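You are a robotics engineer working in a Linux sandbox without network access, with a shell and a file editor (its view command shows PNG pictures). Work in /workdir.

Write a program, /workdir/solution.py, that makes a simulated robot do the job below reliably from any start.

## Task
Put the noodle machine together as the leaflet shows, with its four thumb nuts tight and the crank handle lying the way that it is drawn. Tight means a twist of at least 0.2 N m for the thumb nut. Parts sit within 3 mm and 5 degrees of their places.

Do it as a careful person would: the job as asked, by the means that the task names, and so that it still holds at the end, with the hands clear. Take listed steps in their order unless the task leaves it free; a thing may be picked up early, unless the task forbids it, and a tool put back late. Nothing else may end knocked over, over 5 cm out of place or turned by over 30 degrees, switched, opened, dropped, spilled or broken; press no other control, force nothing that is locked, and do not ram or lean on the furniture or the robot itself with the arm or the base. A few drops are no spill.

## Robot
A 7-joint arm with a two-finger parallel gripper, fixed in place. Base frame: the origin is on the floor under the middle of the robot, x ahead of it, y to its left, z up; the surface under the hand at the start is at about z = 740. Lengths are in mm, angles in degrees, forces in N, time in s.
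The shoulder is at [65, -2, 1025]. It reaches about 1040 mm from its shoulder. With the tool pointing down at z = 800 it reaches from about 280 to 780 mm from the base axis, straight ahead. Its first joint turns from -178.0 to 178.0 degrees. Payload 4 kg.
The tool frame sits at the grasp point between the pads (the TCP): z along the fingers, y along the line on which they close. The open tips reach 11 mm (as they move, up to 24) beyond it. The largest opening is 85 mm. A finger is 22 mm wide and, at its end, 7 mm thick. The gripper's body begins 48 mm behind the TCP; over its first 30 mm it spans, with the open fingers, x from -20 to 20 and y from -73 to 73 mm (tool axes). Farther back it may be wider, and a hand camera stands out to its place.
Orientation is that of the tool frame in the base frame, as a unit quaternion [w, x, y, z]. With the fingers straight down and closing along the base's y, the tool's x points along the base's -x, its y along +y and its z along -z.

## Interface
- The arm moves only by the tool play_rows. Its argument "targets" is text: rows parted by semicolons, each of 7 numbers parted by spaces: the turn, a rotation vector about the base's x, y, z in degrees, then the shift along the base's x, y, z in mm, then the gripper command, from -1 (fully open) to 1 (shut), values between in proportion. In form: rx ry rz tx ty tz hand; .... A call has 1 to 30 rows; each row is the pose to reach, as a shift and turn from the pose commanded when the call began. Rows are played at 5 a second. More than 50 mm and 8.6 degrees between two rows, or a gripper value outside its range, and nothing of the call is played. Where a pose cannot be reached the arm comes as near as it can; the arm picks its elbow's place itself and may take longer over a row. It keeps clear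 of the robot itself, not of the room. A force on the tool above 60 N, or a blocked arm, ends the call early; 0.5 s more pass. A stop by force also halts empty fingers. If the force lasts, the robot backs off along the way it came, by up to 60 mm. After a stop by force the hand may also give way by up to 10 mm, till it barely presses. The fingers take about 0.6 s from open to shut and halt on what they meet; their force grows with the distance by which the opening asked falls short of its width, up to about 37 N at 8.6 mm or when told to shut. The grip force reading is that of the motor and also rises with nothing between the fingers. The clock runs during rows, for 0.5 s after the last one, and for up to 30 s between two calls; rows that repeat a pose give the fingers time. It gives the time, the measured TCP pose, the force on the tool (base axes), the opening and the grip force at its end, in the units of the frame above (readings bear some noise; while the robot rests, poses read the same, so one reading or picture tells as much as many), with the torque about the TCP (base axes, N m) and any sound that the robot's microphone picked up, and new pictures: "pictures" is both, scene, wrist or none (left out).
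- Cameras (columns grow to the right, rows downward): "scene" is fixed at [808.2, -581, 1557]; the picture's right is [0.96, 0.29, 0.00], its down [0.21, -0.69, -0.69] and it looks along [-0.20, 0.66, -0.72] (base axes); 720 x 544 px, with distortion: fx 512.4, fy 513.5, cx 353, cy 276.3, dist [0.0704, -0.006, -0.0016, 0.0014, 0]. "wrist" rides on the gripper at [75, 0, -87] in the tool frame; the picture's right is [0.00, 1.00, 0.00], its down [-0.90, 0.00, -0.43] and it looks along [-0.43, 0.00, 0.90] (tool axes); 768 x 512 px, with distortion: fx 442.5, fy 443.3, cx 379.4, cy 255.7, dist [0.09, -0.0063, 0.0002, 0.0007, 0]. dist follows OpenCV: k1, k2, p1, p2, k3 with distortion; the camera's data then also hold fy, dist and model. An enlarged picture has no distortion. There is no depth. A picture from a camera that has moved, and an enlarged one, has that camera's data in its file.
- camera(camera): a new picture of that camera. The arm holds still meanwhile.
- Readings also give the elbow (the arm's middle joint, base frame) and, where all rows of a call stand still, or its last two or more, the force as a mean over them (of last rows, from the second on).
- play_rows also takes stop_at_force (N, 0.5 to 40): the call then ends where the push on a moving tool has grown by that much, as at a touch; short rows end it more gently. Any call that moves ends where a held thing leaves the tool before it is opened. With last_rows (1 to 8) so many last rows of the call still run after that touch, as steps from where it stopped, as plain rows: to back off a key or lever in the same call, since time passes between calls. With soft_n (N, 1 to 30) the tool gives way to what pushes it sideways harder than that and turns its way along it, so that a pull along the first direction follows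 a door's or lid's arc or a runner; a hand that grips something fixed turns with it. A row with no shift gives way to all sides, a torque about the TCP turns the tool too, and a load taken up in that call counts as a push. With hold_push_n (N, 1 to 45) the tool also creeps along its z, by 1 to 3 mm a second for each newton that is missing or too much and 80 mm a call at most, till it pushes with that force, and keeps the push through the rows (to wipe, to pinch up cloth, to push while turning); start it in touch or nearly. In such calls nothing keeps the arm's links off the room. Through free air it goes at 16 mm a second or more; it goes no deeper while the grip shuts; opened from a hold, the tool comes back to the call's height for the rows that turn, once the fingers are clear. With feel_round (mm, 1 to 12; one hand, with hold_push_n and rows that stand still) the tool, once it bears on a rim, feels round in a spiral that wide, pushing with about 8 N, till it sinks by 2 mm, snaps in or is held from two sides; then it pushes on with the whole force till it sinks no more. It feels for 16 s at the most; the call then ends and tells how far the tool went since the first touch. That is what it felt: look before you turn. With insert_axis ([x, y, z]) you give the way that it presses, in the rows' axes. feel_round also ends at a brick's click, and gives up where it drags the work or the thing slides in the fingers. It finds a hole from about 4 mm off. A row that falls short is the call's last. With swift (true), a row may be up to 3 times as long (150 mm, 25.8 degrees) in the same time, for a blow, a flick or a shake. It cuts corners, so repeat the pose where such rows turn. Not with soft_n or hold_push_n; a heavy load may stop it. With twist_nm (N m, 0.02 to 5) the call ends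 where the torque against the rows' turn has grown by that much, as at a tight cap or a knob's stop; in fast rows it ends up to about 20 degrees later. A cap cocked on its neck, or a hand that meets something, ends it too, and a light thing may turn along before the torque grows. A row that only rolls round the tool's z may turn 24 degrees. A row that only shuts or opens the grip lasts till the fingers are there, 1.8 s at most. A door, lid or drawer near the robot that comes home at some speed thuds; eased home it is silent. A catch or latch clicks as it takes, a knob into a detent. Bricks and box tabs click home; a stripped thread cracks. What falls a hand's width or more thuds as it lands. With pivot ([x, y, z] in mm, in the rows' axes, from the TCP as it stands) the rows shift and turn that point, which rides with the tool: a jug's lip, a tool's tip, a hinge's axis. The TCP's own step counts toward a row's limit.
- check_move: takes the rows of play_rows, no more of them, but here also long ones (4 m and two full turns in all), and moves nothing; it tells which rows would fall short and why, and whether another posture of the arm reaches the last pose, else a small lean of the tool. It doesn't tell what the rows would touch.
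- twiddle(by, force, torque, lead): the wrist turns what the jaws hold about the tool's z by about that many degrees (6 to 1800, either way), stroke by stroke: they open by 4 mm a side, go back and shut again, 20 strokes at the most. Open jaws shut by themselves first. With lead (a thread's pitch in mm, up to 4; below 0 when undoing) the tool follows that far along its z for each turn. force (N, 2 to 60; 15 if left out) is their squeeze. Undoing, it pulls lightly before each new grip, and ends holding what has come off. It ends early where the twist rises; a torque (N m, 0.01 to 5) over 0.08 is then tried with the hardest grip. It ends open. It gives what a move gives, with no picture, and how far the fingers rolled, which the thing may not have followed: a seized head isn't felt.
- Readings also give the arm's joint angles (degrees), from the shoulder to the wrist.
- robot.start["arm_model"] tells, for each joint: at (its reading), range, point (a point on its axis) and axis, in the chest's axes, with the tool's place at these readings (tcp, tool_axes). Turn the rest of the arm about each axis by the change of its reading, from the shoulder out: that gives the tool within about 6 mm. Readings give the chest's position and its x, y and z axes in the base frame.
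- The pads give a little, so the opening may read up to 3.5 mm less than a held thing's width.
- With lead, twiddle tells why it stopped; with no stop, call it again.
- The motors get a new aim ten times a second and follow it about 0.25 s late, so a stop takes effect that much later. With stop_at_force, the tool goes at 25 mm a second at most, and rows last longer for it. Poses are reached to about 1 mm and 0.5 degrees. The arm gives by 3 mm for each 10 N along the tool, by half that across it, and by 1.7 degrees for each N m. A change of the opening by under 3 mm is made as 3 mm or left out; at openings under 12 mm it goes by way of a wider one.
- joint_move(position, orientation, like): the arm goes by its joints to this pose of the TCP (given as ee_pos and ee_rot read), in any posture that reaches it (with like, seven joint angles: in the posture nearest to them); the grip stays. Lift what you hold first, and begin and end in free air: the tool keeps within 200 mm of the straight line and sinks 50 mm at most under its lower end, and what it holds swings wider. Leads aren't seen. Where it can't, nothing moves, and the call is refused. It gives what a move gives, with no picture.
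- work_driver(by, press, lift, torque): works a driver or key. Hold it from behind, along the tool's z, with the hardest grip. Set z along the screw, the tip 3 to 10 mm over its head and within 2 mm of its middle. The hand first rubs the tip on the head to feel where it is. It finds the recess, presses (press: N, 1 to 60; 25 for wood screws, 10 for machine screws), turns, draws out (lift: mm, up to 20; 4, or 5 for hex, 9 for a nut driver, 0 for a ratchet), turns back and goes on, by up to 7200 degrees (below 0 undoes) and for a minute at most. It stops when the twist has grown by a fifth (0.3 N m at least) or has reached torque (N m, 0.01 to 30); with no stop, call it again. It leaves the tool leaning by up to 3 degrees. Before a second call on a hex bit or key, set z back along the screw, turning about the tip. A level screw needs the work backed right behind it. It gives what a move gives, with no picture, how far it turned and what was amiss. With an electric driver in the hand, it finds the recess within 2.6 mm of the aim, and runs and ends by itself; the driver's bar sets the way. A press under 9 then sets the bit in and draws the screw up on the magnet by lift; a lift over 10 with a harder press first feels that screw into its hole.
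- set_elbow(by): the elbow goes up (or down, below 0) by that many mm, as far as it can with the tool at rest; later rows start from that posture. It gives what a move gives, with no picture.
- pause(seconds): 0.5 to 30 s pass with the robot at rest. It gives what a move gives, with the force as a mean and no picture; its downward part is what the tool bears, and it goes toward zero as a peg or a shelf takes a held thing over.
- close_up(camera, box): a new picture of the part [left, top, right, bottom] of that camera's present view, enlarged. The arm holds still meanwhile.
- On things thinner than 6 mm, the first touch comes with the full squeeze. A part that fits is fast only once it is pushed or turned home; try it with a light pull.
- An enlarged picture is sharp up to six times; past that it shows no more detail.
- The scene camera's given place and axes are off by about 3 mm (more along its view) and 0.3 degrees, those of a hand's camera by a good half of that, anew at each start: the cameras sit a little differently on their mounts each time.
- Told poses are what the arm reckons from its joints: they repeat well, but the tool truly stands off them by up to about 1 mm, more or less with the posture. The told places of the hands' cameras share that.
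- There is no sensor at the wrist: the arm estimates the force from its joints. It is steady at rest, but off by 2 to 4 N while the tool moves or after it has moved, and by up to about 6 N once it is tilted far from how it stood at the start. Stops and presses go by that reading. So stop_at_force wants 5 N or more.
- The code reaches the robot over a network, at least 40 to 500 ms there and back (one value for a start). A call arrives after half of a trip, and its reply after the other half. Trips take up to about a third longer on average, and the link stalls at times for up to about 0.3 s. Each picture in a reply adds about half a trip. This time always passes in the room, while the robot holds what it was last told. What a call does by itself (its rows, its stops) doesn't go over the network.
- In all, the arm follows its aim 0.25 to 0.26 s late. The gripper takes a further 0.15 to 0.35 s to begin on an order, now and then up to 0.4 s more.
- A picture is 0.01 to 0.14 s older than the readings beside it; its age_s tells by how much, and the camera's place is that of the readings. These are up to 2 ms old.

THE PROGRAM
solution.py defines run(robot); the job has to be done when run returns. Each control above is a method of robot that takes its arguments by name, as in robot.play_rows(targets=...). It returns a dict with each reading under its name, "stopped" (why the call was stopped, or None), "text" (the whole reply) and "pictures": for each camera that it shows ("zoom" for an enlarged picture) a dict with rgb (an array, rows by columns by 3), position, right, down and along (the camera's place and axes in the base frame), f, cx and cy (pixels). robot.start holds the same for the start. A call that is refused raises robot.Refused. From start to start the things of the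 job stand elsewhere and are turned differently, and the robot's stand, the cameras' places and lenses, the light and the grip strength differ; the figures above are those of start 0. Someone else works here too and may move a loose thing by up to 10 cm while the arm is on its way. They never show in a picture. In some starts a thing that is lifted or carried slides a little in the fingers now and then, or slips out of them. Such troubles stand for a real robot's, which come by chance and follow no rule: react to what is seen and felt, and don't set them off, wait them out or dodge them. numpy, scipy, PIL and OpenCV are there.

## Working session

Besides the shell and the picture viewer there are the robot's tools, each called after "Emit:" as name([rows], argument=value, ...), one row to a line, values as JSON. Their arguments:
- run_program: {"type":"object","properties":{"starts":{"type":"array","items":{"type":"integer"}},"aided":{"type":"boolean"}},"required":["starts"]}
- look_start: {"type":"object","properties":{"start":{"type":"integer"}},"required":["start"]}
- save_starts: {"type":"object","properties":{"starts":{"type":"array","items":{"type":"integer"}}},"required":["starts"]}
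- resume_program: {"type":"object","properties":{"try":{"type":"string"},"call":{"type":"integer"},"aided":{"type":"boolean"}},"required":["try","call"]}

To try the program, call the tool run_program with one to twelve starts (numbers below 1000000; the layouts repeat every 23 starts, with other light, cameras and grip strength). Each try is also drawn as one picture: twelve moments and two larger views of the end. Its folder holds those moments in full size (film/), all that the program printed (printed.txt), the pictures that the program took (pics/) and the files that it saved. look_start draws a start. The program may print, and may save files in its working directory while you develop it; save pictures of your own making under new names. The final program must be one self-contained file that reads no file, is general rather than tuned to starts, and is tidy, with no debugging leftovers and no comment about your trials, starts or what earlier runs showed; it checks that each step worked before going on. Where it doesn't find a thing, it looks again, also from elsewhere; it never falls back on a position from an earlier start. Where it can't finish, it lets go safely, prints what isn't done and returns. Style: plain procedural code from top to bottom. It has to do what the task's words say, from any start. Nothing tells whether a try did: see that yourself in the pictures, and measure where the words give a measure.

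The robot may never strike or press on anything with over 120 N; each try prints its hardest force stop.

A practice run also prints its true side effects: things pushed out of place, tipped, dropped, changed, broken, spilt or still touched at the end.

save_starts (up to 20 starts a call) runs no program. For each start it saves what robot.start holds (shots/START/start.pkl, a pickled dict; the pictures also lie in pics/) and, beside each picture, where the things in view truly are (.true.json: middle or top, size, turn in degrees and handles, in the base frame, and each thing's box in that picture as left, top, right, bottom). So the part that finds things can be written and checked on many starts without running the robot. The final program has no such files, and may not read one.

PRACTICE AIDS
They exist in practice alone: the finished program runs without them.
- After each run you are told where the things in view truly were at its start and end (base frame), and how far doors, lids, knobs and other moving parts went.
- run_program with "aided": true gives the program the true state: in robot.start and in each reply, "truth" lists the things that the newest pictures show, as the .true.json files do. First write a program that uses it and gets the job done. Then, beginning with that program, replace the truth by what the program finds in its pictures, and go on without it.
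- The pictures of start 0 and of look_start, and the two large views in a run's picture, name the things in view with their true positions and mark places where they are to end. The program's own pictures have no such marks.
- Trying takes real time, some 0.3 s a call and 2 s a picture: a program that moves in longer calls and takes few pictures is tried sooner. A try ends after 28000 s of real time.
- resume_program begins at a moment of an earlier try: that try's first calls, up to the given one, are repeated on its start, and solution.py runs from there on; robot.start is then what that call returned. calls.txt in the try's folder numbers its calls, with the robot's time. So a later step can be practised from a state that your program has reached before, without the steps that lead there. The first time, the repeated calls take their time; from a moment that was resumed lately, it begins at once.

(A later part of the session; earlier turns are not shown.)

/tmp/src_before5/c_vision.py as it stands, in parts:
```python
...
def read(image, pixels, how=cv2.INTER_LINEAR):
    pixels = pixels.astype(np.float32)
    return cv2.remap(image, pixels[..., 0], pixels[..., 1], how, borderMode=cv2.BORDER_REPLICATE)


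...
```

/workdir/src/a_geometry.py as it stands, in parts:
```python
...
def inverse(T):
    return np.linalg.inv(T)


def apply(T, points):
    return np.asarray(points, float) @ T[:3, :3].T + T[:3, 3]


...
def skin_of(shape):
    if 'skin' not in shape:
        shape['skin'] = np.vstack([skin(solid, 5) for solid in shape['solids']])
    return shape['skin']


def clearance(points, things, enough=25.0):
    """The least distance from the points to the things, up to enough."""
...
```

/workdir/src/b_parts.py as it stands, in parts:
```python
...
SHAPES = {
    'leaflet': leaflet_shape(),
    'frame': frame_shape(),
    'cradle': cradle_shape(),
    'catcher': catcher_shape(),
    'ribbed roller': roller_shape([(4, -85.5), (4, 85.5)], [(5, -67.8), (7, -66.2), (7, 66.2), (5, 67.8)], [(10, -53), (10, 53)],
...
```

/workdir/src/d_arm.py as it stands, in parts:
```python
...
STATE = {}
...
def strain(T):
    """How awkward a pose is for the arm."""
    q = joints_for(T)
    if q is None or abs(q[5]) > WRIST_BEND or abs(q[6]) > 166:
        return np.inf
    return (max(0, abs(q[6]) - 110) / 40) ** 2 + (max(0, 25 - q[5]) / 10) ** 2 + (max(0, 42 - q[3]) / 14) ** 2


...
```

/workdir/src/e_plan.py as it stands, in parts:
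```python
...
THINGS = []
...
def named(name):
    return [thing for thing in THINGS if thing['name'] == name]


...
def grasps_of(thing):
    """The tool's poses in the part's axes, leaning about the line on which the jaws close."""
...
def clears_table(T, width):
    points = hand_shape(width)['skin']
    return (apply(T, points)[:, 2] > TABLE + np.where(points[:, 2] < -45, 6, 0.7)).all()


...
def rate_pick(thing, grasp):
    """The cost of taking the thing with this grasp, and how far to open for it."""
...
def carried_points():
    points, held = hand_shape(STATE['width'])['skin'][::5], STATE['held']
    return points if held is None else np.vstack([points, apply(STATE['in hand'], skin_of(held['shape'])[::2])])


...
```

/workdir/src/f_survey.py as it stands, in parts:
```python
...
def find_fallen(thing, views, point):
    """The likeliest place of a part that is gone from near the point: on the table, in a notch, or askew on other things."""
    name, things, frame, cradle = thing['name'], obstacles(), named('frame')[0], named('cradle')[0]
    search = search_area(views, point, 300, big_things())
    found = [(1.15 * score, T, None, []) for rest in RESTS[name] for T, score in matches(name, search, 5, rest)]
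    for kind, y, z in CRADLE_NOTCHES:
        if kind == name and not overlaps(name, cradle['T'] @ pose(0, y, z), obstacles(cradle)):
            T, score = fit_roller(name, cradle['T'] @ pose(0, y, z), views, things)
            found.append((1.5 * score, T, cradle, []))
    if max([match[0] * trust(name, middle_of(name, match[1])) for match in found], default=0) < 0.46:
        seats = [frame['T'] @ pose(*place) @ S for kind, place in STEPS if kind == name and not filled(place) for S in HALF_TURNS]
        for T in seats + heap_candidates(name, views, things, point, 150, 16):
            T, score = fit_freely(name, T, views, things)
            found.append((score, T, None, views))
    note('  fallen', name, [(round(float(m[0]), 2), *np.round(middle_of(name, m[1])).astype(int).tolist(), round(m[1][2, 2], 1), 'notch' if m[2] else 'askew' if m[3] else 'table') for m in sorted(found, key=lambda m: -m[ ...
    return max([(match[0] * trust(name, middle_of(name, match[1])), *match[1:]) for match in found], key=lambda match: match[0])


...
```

```bash
cd /workdir && export OMP_NUM_THREADS=1 OPENBLAS_NUM_THREADS=1; pkill -f mock.py; sed -i "s/    points, held = hand_shape(STATE\['width'\])\['skin'\]\[::5\], STATE\['held'\]/    points, held = hand_shape(STATE['width'])['skin'][::5], STATE['held']\n    points = points[points[:, 2] > -280]/" src/e_plan.py; sed -i "s/round(m\[1\]\[2, 2\], 1)/round(float(m[1][2, 2]), 1)/" src/f_survey.py; dev/build.sh
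timeout 570 python3 dev/mock.py 1 8 drop:4:90:0 drop:7:180:0 > /tmp/m1.txt 2>&1 & timeout 570 python3 dev/mock.py 2 -9 drop:1:90:0 drop:5:180:0 slide:11:3:8 2>&1 | tail -20; wait; tail /tmp/m1.txt; grep -h "STEP\|TROUBLE\|fallen\|SLIP" /tmp/mock1/log.txt /tmp/mock2/log.txt | cut -c1-200
```

```text
   mock: ['drop', '1', '90', '0']
clamp bar: the clamp bar slipped out of the fingers
clamp bar: the clamp bar does not sit rightly
clamp bar: the clamp bar is not where it was
   mock: ['drop', '5', '180', '0']
clamp bar: the clamp bar slipped out of the fingers
clamp bar: there is no way to bring the clamp bar to its place
clamp bar: there is no way to bring the clamp bar to its place
clamp bar: there is no way to bring the clamp bar to its place
clamp bar: there is no way to bring the clamp bar to its place
clamp bar: there is no way to bring the clamp bar to its place
clamp bar: there is no way to bring the clamp bar to its place
clamp bar: there is no way to bring the clamp bar to its place
clamp bar: there is no way to bring the clamp bar to its place
Not done: clamp bar, thumb nut, thumb nut, thumb nut, thumb nut, finger guard, feed chute, crank handle
mock 2 placed 1 of 9 141s
bearing block: there is no way to bring the bearing block to its place
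bearing block: there is no way to bring the bearing block to its place
bearing block: there is no way to bring the bearing block to its place
bearing block: there is no way to bring the bearing block to its place
bearing block: there is no way to bring the bearing block to its place
bearing block: there is no way to bring the bearing block to its place
bearing block: there is no way to bring the bearing block to its place
bearing block: there is no way to bring the bearing block to its place
Not done: bearing block
mock 1 placed 7 of 8 357s
STEP catcher (0, -79.5, 14) staging False cost 0.3 drop 0 opening 24 width 4.8 lean 16 [822. -10. 740.] [0. 0. 1.] -> [ 0. -0.  1.] t=18
STEP ribbed roller (0, -83, 48) staging False cost 0.0 drop 0 opening 44 width 24.4 lean 0 [378. 454. 762.] [0. 0. 1.] -> [ 0. -0.  1.] t=34
STEP ribbed roller (0, -57, 48) staging False cost 5.6 drop 15 opening 44 width 24.4 lean 0 [415. 497. 762.] [ 0. -0.  1.] -> [ 0.  -0.3  1. ] t=51
STEP bearing block (-75, 0, 32) staging False cost 1.2 drop 0 opening 41 width 21.6 lean 0 [620.  70. 740.] [0. 0. 1.] -> [ 0. -0.  1.] t=68
  SLIPPED 0.0 22.1075 [584.  88. 806.] t=77.0 False
TROUBLE the bearing block slipped out of the fingers t=77
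  fallen bearing block [(0.71, 552, 88, 751, 0.0, 'table'), (0.5, 552, 88, 751, 0.0, 'table'), (0.31, 553, 88, 757, -0.0, 'table'), (0.3, 553, 88, 757, 0.0, 'table'), (0.25, 353, 277, 759, 1.0, 'table
STEP bearing block (-75, 0, 32) staging False cost 1.2 drop 0 opening 41 width 21.6 lean 0 [504. 116. 740.] [0. 0. 1.] -> [-0.  0.  1.] t=84
STEP bearing block (75, 0, 32) staging False cost 6.3 drop 15 opening 41 width 21.6 lean 8 [752. -94. 740.] [0. 0. 1.] -> [-0.  0.  1.] t=100
STEP smooth roller (0, 0, 58) staging False cost 0.0 drop 0 opening 57 width 37.7 lean 0 [291. 353. 764.] [-0. -0.  1.] -> [ 0. -0.  1.] t=116
  SLIPPED 0.0 38.215 [330. 348. 915.] t=125.0 False
TROUBLE the smooth roller slipped out of the fingers t=125
  fallen smooth roller [(0.74, 329, 336, 760, 1.0, 'table'), (0.12, 293, 351, 764, 1.0, 'notch')]
STEP smooth roller (0, 0, 58) staging False cost 0.0 drop 0 opening 51 width 37.7 lean 0 [337. 406. 764.] [-0. -0.  1.] -> [ 0. -0.  1.] t=132
STEP bearing block (-75, 0, 71) staging False cost 5.9 drop 0 opening 41 width 21.6 lean 32 [817. 228. 740.] [0. 0. 1.] -> [-0.  0.  1.] t=147
TROUBLE there is no way to bring the bearing block to its place t=162
TROUBLE there is no way to bring the bearing block to its place t=170
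TROUBLE there is no way to bring the bearing block to its place t=178
TROUBLE there is no way to bring the bearing block to its place t=186
TROUBLE there is no way to bring the bearing block to its place t=194
TROUBLE there is no way to bring the bearing block to its place t=202
TROUBLE there is no way to bring the bearing block to its place t=210
TROUBLE there is no way to bring the bearing block to its place t=218
TROUBLE there is no way to bring the bearing block to its place t=226
TROUBLE there is no way to bring the bearing block to its place t=234
TROUBLE there is no way to bring the bearing block to its place t=242
TROUBLE there is no way to bring the bearing block to its place t=250
STEP clamp bar (-75, 0, 111) staging False cost 0.0 drop 0 opening 39 width 19.8 lean 0 [670. -22. 740.] [ 0. -0.  1.] -> [-0.  0.  1.] t=18
  SLIPPED 0.0 20.28 [670.   3. 778.] t=27.0 False
TROUBLE the clamp bar slipped out of the fingers t=27
  fallen clamp bar [(0.86, 691, 23, 750, -0.0, 'table'), (0.86, 691, 23, 750, 0.0, 'table'), (0.39, 561, 207, 750, 0.0, 'table'), (0.39, 561, 207, 750, -0.0, 'table'), (0.25, 692, 24, 745, 1.0, 'table
STEP clamp bar (-75, 0, 111) staging False cost 0.0 drop 0 opening 39 width 19.8 lean 0 [710. -82. 740.] [0. 0. 1.] -> [-0.  0.  1.] t=34
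STEP clamp bar (75, 0, 111) staging True cost 1.7 drop 0 opening 85 width 71.8 lean 37 [693.  27. 750.] [-1. -0. -0.] -> [0. 0. 1.] t=50
STEP clamp bar (75, 0, 111) staging False cost 0.0 drop 0 opening 39 width 19.8 lean 0 [688. -48. 740.] [0. 0. 1.] -> [-0.  0.  1.] t=65
TROUBLE the clamp bar does not sit rightly t=80
  fallen clamp bar [(0.53, 434, 465, 869, -0.4, 'askew'), (0.38, 575, 328, 855, 1.0, 'askew'), (0.38, 575, 328, 855, 1.0, 'askew'), (0.38, 418, 427, 870, 0.5, 'askew'), (0.36, 432, 461, 869, 0.7, 'ask
STEP clamp bar (75, 0, 111) staging True cost 2.0 drop 0 opening 85 width 71.8 lean 22 [437. 469. 867.] [0.9 0.  0.4] -> [0. 0. 1.] t=88
TROUBLE the clamp bar is not where it was t=90
  fallen clamp bar [(0.66, 574, 329, 846, 1.0, 'askew'), (0.66, 574, 329, 846, 1.0, 'askew'), (0.47, 274, 454, 785, -0.6, 'askew'), (0.43, 334, 534, 750, 0.7, 'askew'), (0.42, 339, 530, 750, 0.7, 'ask
STEP clamp bar (75, 0, 111) staging True cost 0.4 drop 0 opening 39 width 19.8 lean 1 [574. 328. 841.] [0. 0. 1.] -> [0. 0. 1.] t=98
  SLIPPED 0.0 20.28 [597. 304. 911.] t=107.0 False
TROUBLE the clamp bar slipped out of the fingers t=107
  fallen clamp bar [(0.49, 323, 524, 750, -0.0, 'table'), (0.49, 323, 524, 750, 0.0, 'table')]
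TROUBLE there is no way to bring the clamp bar to its place t=114
TROUBLE there is no way to bring the clamp bar to its place t=122
TROUBLE there is no way to bring the clamp bar to its place t=130
TROUBLE there is no way to bring the clamp bar to its place t=138
TROUBLE there is no way to bring the clamp bar to its place t=146
TROUBLE there is no way to bring the clamp bar to its place t=154
TROUBLE there is no way to bring the clamp bar to its place t=162
TROUBLE there is no way to bring the clamp bar to its place t=170
```

```bash
cd /workdir && export OMP_NUM_THREADS=1 OPENBLAS_NUM_THREADS=1; cat >> dev/env.py <<'E'
def load_state(path):
    things, st, t = pickle.load(open(path, 'rb')); STATE.update(st, held=None); THINGS.clear()
    for d in things: THINGS.append(dict({'fallen': False, 'askew': []}, **dict(d, shape=SHAPES[d['name']])))
    for d in THINGS: d['on'] = d['on'] and named(d['on'])[0]
E
cat > /tmp/t.py <<'E'
exec(open('/workdir/dev/env.py').read())
load_state('/tmp/mock1/state07.pkl')
b=[t for t in named('bearing block') if t['on'] is None][0]
print(inverse(named('frame')[0]['T'])@b['T'])
for t in THINGS:
    if t is not b: 
        c=clearance(apply(b['T'],skin_of(b['shape'])),[(t['shape'],t['T'])],40)
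        if c<40: print(t['name'],c)
for g in grasps_of(b):
    T=b['T']@g['G']
    if clears_table(T,g['width']): print(g['width'],np.round(T[:3,2],2),round(strain(T),1),rate_pick(b,g))
E
python3 /tmp/t.py
```

```text
[[  -0.      0.93   -0.38  171.11]
 [   0.     -0.38   -0.93 -150.24]
 [  -1.     -0.     -0.     10.81]
 [   0.      0.      0.      1.  ]]
frame 19.73059306557178
thumb nut -0.20523106420712356
34 [-0.77 -0.21 -0.6 ] inf (inf, None)
34 [-0.68 -0.18 -0.71] inf (inf, None)
34 [-0.58 -0.15 -0.8 ] inf (inf, None)
34 [-0.33 -0.09 -0.94] inf (inf, None)
34 [-0.  0. -1.] inf (inf, None)
34 [ 0.33  0.09 -0.94] 5.1 (inf, None)
34 [ 0.58  0.15 -0.8 ] inf (inf, None)
34 [ 0.68  0.18 -0.71] inf (inf, None)
34 [ 0.77  0.21 -0.6 ] inf (inf, None)
34 [ 0.68  0.18 -0.71] 62.8 (inf, None)
34 [ 0.58  0.15 -0.8 ] 35.4 (inf, None)
34 [ 0.33  0.09 -0.94] 4.7 (inf, None)
34 [-0.  0. -1.] 0.0 (inf, None)
34 [-0.33 -0.09 -0.94] 0.0 (inf, None)
34 [-0.58 -0.15 -0.8 ] 0.1 (inf, None)
34 [-0.68 -0.18 -0.71] inf (inf, None)
```

```bash
cd /workdir && ls && wc -l src/*.py && cat dev/build.sh
```

```text
dev
pics
runs
shots
solution.py
src
start0
  217 src/a_geometry.py
  121 src/b_parts.py
  166 src/c_vision.py
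  152 src/c_wsearch.py
  157 src/d_arm.py
  338 src/e_plan.py
  316 src/f_survey.py
  317 src/g_handle.py
   40 src/h_job.py
   20 src/z_dev.py
 1844 total
#!/bin/bash
# usage: dev/build.sh [extra files appended after the library]
cd /workdir; cat src/*.py "$@" > solution.py; python3 -c "import ast;ast.parse(open('solution.py').read())"
```

```bash
cd /workdir && cat src/a_geometry.py src/b_parts.py
```

```text
import itertools
import re

import cv2
import numpy as np
from scipy import fft
from scipy.optimize import least_squares
from scipy.sparse import csr_matrix
from scipy.sparse.csgraph import dijkstra
from scipy.spatial import ConvexHull
from scipy.spatial.transform import Rotation

# ---------------------------------------------------------------- poses and solids


def turn(vector):
    """Rotation matrix of a rotation vector in degrees."""
    return cv2.Rodrigues(np.radians(np.asarray(vector, float)))[0]


def turn_of(matrix):
    return Rotation.from_matrix(matrix[:3, :3]).as_rotvec(degrees=True)


def pose(x=0.0, y=0.0, z=0.0, yaw=0.0, pitch=0.0, roll=0.0):
    T = np.eye(4)
    T[:3, :3] = turn([0, 0, yaw]) @ turn([0, pitch, 0]) @ turn([roll, 0, 0])
    T[:3, 3] = x, y, z
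    return T


def inverse(T):
    return np.linalg.inv(T)


def apply(T, points):
    return np.asarray(points, float) @ T[:3, :3].T + T[:3, 3]


def shifted(T, vector):
    out = T.copy()
    out[:3, 3] += vector
    return out


def nudge(step):
    """Pose of a small step: three shifts and a rotation vector."""
    T = np.eye(4)
    T[:3, :3] = turn(step[3:])
    T[:3, 3] = step[:3]
    return T


def step_of(T):
    return np.r_[T[:3, 3], turn_of(T)]


def heading(T, axis=0):
    return np.degrees(np.arctan2(T[1, axis], T[0, axis]))


def wrap(angle, period=360.0):
    return (angle + period / 2) % period - period / 2


def box(x0, x1, y0, y1, z0, z1):
    return np.array(list(itertools.product((x0, x1), (y0, y1), (z0, z1))), float)


def slab(x0, x1, outline):
    """A convex (y, z) outline drawn out along x."""
    return np.array([(x, y, z) for x in (x0, x1) for y, z in outline], float)


def lathe(profile, x=0.0, y=0.0, sides=32):
    """A convex (radius, z) profile turned about an upright axis."""
    angles = np.arange(sides) * 2 * np.pi / sides
    grow = 1 / np.cos(np.pi / sides) ** 0.75
    return np.array([(x + grow * r * np.cos(a), y + grow * r * np.sin(a), z) for r, z in profile for a in angles])


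def along_x(points, y=0.0, z=0.0):
    return points[:, [2, 0, 1]] + [0, y, z]


def mirrored(solids, axis):
    flip = np.ones(3)
    flip[axis] = -1
    return solids + [s * flip for s in solids]


def depth_in(shape, points):
    """How far each point lies inside the shape; below zero it is outside."""
    height = points @ shape['planes'][:, :3].T + shape['planes'][:, 3]
    return -np.maximum.reduceat(height, shape['first'], axis=1).min(axis=1)


def hull_shape(solids):
    planes = []
    for solid in solids:
        equations = ConvexHull(solid).equations
        planes.append(equations[np.unique(equations.round(3) + 0.0, axis=0, return_index=True)[1]])
    corners = np.vstack(solids)
    middle = (corners.min(0) + corners.max(0)) / 2
    return {'solids': solids, 'planes': np.vstack(planes), 'first': np.cumsum([0] + [len(p) for p in planes[:-1]]),
            'low': corners.min(0), 'high': corners.max(0), 'middle': middle,
            'radius': np.linalg.norm(corners - middle, axis=1).max()}


def make_shape(solids, marks=(), spacing=2.0):
    """A union of convex solids, with points along its edges and along the closed lines marked on it."""
    shape = hull_shape(solids)
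    lines, offset = [], 0
    for solid in solids:
        hull = ConvexHull(solid)
        for i, (corners, others) in enumerate(zip(hull.simplices, hull.neighbors)):
            for k, j in enumerate(others):
                n1, n2 = hull.equations[i, :3], hull.equations[j, :3]
                if j > i and n1 @ n2 < 0.9999:
                    lines.append((*(np.delete(corners, k) + offset), n1, n2, 0 if n1 @ n2 > 0.96 else 1))
        offset += len(solid)
    for mark in marks:
        lines += [(offset + k, offset + (k + 1) % len(mark), np.zeros(3), np.zeros(3), 2) for k in range(len(mark))]
        offset += len(mark)
    corners = np.vstack(list(solids) + list(marks))
    rows = []
    for a, b, n1, n2, kind in lines:
        length = np.linalg.norm(corners[b] - corners[a])
        count = max(1, int(round(length / spacing)))
        rows += [(a, b, (k + 0.5) / count, *n1, *n2, kind, length / count) for k in range(count)]
    rows = np.array(rows)
    a, b = corners[rows[:, 0].astype(int)], corners[rows[:, 1].astype(int)]
    points = a + rows[:, 2:3] * (b - a)
    tangent = (b - a) / np.linalg.norm(b - a, axis=1)[:, None]
    side = np.cross(tangent, rows[:, 3:6])
    buried = sum(depth_in(shape, points + 0.2 * (np.cos(t) * rows[:, 3:6] + np.sin(t) * side)) > 0
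                 for t in np.radians(np.arange(5, 360, 10)))
    kind = rows[:, 9]
    keep = (kind == 2) | (kind == 0) & (buried <= 18) | (kind == 1) & (abs(buried - 18) > 0) & (buried < 34)
    shape.update(points=points[keep], tangent=tangent[keep], n1=rows[keep, 3:6], n2=rows[keep, 6:9],
                 sharp=kind[keep] > 0, length=rows[keep, 10], source=rows[keep, :3])
    return shape


def blocked(shape, T, points, eye):
    """Which points the shape, standing at T, hides from the eye."""
    back = inverse(T)
    points, eye = apply(back, points), apply(back, eye)
    rays = eye - points
    reach = np.linalg.norm(rays, axis=1)
    rays /= reach[:, None]
    near = np.linalg.norm(np.cross(shape['middle'] - points, rays), axis=1) < shape['radius']
    out = np.zeros(len(points), bool)
    if near.any():
        planes = shape['planes'].astype(np.float32)
        height = points[near].astype(np.float32) @ planes[:, :3].T + planes[:, 3] + 0.08
        slope = rays[near].astype(np.float32) @ planes[:, :3].T
        slope[slope == 0] = 1e-9
        cross = -height / slope
        enter = np.maximum.reduceat(np.where(slope < 0, cross, 0), shape['first'], axis=1)
        leave = np.minimum.reduceat(np.where(slope > 0, cross, np.inf), shape['first'], axis=1)
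        out[near] = ((leave > np.maximum(enter, 0) + 0.05) & (enter < reach[near, None])).any(axis=1)
    return out


def skin(solid, spacing):
    """Points spread over the surface of a convex solid."""
    points = []
    for a, b, c in solid[ConvexHull(solid).simplices]:
        count = int(max(np.linalg.norm(b - a), np.linalg.norm(c - a), np.linalg.norm(c - b)) / spacing) + 1
        u, v = np.mgrid[:count + 1, :count + 1].reshape(2, -1, 1) / count
        points.append((a + u * (b - a) + v * (c - a))[(u + v)[:, 0] < 1.0001])
    points = np.vstack([solid] + points)
    return np.vstack([solid, points[np.unique(np.floor(points / spacing), axis=0, return_index=True)[1]]])


def skin_of(shape):
    if 'skin' not in shape:
        shape['skin'] = np.vstack([skin(solid, 5) for solid in shape['solids']])
    return shape['skin']


def clearance(points, things, enough=25.0):
    """The least distance from the points to the things, up to enough."""
    least = enough
    for shape, T in things:
        local = apply(inverse(T), points)
        local = local[((local > shape['low'] - least) & (local < shape['high'] + least)).all(1)]
        if len(local):
            least = min(least, -depth_in(shape, local).max())
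    return least


def relief(things, grid, floor):
    """How high the things stand over each (x, y) of a grid."""
    heights = np.full(grid.shape[:2], floor, np.float32)
    for shape, T in things:
        corners = apply(T, np.vstack(shape['solids']))[:, :2]
        near = ((grid >= corners.min(0)) & (grid <= corners.max(0))).all(-1)
        planes = shape['planes'] @ inverse(T)
        slope = np.where(abs(planes[:, 2]) < 1e-9, 1e-9, planes[:, 2])
        cross = -(grid[near] @ planes[:, :2].T + planes[:, 3]) / slope
        top = np.minimum.reduceat(np.where(slope > 0, cross, np.inf), shape['first'], axis=1)
        bottom = np.maximum.reduceat(np.where(slope < 0, cross, -np.inf), shape['first'], axis=1)
        heights[near] = np.maximum(heights[near], np.where(top > bottom, top, floor).max(1, initial=floor))
    return heights


def resting_height(heights, points, cell, margin, stride):
    """At what height the points, lowered as one, meet the relief; for every stride-th cell but those of the margin."""
    order = np.argsort(points[:, 2])
    cells, first = np.unique(np.rint(points[order, :2] / cell).astype(int), axis=0, return_index=True)
    rows, columns = heights.shape
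    out = np.full(heights[margin:-margin:stride, margin:-margin:stride].shape, -np.inf, np.float32)
    for (x, y), z in zip(cells, points[order[first], 2]):
        np.maximum(out, heights[margin + y:rows - margin + y:stride, margin + x:columns - margin + x:stride] - z, out=out)
    return out


# ---------------------------------------------------------------- the parts, each standing on z = 0

TABLE = 740.0
STUDS = [(x, y) for x in (-75, 75) for y in (-24.5, 24.5)]
SOCKET = (128, 0, 58)
SOCKET_END = np.array([0, 0, 9.0])
CRADLE_NOTCHES = [('smooth roller', -92.9, 23.8), ('smooth roller', -22.9, 23.8),
                  ('ribbed roller', 40.9, 21.8), ('ribbed roller', 96.9, 21.8)]


def ring(radius, x, y, z):
    return lathe([(radius, z)], x, y, 20)


def frame_shape():
    """The origin lies under the smooth rollers, x runs along them to the gearbox, y to the chute."""
    wall = [box(69, 81, -112, 105, 14, 32), box(69, 81, -112, -12.5, 32, 44), box(69, 81, 12.5, 105, 32, 70),
            slab(69, 81, [(-112, 44), (-87.4, 44), (-87.4, 70), (-89.1, 74), (-112, 74)]),
            slab(69, 81, [(-78.6, 44), (-61.4, 44), (-61.4, 70), (-63.1, 74), (-76.9, 74), (-78.6, 70)]),
            slab(69, 81, [(-52.6, 44), (-12.5, 44), (-12.5, 74), (-50.9, 74), (-52.6, 70)]),
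            box(69, 81, -36, -12.5, 74, 107), box(69, 81, 12.5, 36, 70, 107)]
    wall += mirrored([np.vstack([box(69, 81, 12.5, 36, 107, 107), box(70.7, 79.3, 14.2, 36, 111, 111)])[::2],
                      lathe([(3, 111), (3, 131), (2, 133)], 75, 24.5, 24)], 1)
    wall += [lathe([(3, z), (3, z + 8), (1.3, z + 12)], 75, y, 24) for y, z in ((-100, 74), (72, 70))]
    rest = [box(-99.5, 134.5, -129.3, 107.3, 0, 13.5), box(101.3, 128, -19.8, 19.8, 13.5, 75.8),
            box(-69, 69, -127.7, -123.9, 13.5, 19), box(-69, 69, -35.1, -31.3, 13.5, 19)]
    marks = [along_x(ring(r, 0, 0, SOCKET[0] + 0.2), 0, SOCKET[2]) for r in (6.5, 10.5)]
    return make_shape(mirrored(wall, 0) + rest, marks, 3.0)


def block_shape():
    horn = slab(-10.8, 10.8, [(6.4, 20), (12, 20), (12, 39), (8.4, 39), (6.4, 35)])
    flange = np.array([(x, y, z) for y in (12, 17) for x, z in ((10.8, 0), (10.8, 39), (6.8, 39), (6.8, 3), (8.3, 0))])
    return make_shape(mirrored([horn] + mirrored([flange], 0), 1) + [box(-10.8, 10.8, -12, 12, 0, 20)], (), 1.2)


def catcher_shape():
    rims = mirrored([box(64.4, 66.9, -42.9, 42.9, 2.5, 14)], 0) + mirrored([box(-64.4, 64.4, 40.4, 42.9, 2.5, 14)], 1)
    return make_shape([box(-66.9, 66.9, -42.9, 42.9, 0, 2.5), box(-19.7, 19.7, -43, -38.3, 14, 35.6)] + rims)


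def crank_shape():
    """The origin lies where the square shaft leaves the hub."""
    shaft = np.vstack([box(-23, 0.2, -3.9, 3.9, 5.1, 12.9), box(-25.5, -25.5, -2.5, 2.5, 6.5, 11.5)[:4]])
    handle = along_x(lathe([(7, 15), (9, 19), (9, 66), (7, 70)]), -65, 9)
    return make_shape([shaft, box(0.2, 16.8, -8.75, 8.75, 0.6, 17.4), box(8.15, 14.85, -72.5, -8.75, 2.6, 15.4), handle], (), 1.5)


def roller_shape(*profiles):
    """The origin lies on the axis, midway between the bearings."""
    return make_shape([along_x(lathe(profile, sides=24)) for profile in profiles])


def cradle_shape():
    posts = [(-118.6, -99.5), (-86.3, -29.5), (-16.3, 36.3), (45.5, 92.4), (101.6, 118.6)]
    rail = [box(70, 79.8, -118.6, 118.6, 0, 18)] + [box(70, 79.8, a, b, 18, 26.3) for a, b in posts]
    return make_shape(mirrored(rail, 0) + [box(-70, 70, y - 6.3, y + 6.3, 0, 3.7) for y in (-58, 69)], (), 3.0)


def leaflet_shape():
    """The origin lies in the middle of the board's foot; the board leans back along y."""
    lean = pose(roll=60)
    panels = [(-201.5 + 80.7 * k, -122 + 80.7 * k, 8 + 88 * row, 94.5 + 88 * row) for k in range(5) for row in (1, 2)]
    panels += [(-201.5, -122, 8, 94.5), (-121, 39.5, 8, 94.5), (40.5, 201, 8, 94.5)]
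    marks = [apply(lean, [(a, c, 0.2), (b, c, 0.2), (b, d, 0.2), (a, d, 0.2)]) for a, b, c, d in panels]
    return make_shape([slab(-210, 210, [(0, 0), (148.5, 257.2), (150, 256), (3, 0)])], marks, 10.0)


SHAPES = {
    'leaflet': leaflet_shape(),
    'frame': frame_shape(),
    'cradle': cradle_shape(),
    'catcher': catcher_shape(),
    'ribbed roller': roller_shape([(4, -85.5), (4, 85.5)], [(5, -67.8), (7, -66.2), (7, 66.2), (5, 67.8)], [(10, -53), (10, 53)],
                                  *[[(12, side * x), (12, side * (x + 3))] for side in (-1, 1) for x in range(3, 54, 6)]),
    'smooth roller': roller_shape([(5.9, -89.5), (5.9, 98.1)], [(6, -63.4), (9.4, -60.6), (9.4, 60.6), (6, 63.4)],
                                  [(18.85, -53.4), (18.85, 53.4)], [(20, 88), (20, 95.6)]),
    'bearing block': block_shape(),
    'clamp bar': make_shape([box(-9.9, 9.9, -35.9, 35.9, 0, 9.9)], [ring(3.75, 0, y, z) for y in (-24.5, 24.5) for z in (0, 9.9)], 1.2),
    'thumb nut': make_shape([lathe([(12.55, 3.8), (12.55, 14.9)]), lathe([(8, 0), (8, 3.8)])], [ring(3.0, 0, 0, 14.9), ring(4.2, 0, 0, 0)], 1.2),
    'finger guard': make_shape([box(-83.9, 83.9, -20.9, 20.9, 0, 3.1), lathe([(7.5, 3.1), (7.5, 18)]),
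                                lathe([(7.5, 18), (8.8, 19.5), (8.8, 21), (7, 23.8)])], [ring(3.7, x, 0, 3.1) for x in (-75, 75)]),
    'feed chute': make_shape([box(-84.2, 84.2, -31.8, 31.8, 0, 3)] + mirrored([box(52.2, 55.7, -31.8, 31.8, 3, 24)], 0),
                             [ring(3.7, x, 0, 3) for x in (-75, 75)]),
    'crank handle': crank_shape(),
}

TOPPLED = {'thumb nut': [pose(pitch=90), pose(pitch=180)], 'clamp bar': [pose(pitch=90)],
           'bearing block': [pose(pitch=90), pose(roll=90), pose(pitch=180)]}
RESTS = {name: [shifted(R, [0, 0, -apply(R, np.vstack(shape['solids']))[:, 2].min()]) for R in [pose()] + TOPPLED.get(name, [])]
         for name, shape in SHAPES.items()}


# ---------------------------------------------------------------- the hand, in the tool frame

WRIST_CAMERA = pose(75, 0, -87) @ pose(pitch=-25.43) @ pose(yaw=90)
HANDS = {}


def tip_length(width):
    """How far the finger tips reach beyond the grasp point at this opening."""
    return 11 + 0.96 * (np.sqrt(57.15 ** 2 - (width / 2 - 4.9) ** 2) - 43.04)


def hand_shape(width):
    width = int(round(np.clip(width, 0, 85)))
    if width not in HANDS:
        y, z = width / 2, tip_length(width)
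        fingers = mirrored([box(-11, 11, y, y + 7, z - 37.5, z), box(-9, 9, y + 7, y + 13.5, z - 40, z - 4),
                            slab(-14, 14, [(y + 1, z - 38), (y + 14, z - 36), (y + 32, z - 43), (y + 34, z - 52), (y + 1, z - 52)]),
                            slab(-20, 20, [(y, z - 43), (y + 13, z - 40), (20, -90), (7, -82)]),
                            slab(-12, 12, [(y + 20, z - 48), (y + 33, z - 48), (68, -60 - 0.45 * width), (30, -95)])], 1)
        body = [box(-20, 20, -20, 20, -80, -50), lathe([(30, -68), (38, -85), (38, -180)], sides=12),
                apply(WRIST_CAMERA, box(-14, 14, -14, 14, -30, -2)), box(30, 79, -46, 46, -175, -120),
                box(-57, -33, -18, 18, -122, -84), lathe([(46, -180), (46, -350)], sides=12)]
        HANDS[width] = hull_shape(fingers)
        HANDS[width]['skin'] = np.vstack([skin(s, 3.5) for s in fingers + body[:1]] + [skin(s, 7) for s in body[1:5]]
                                         + [skin(body[5], 18)])
    return HANDS[width]
```

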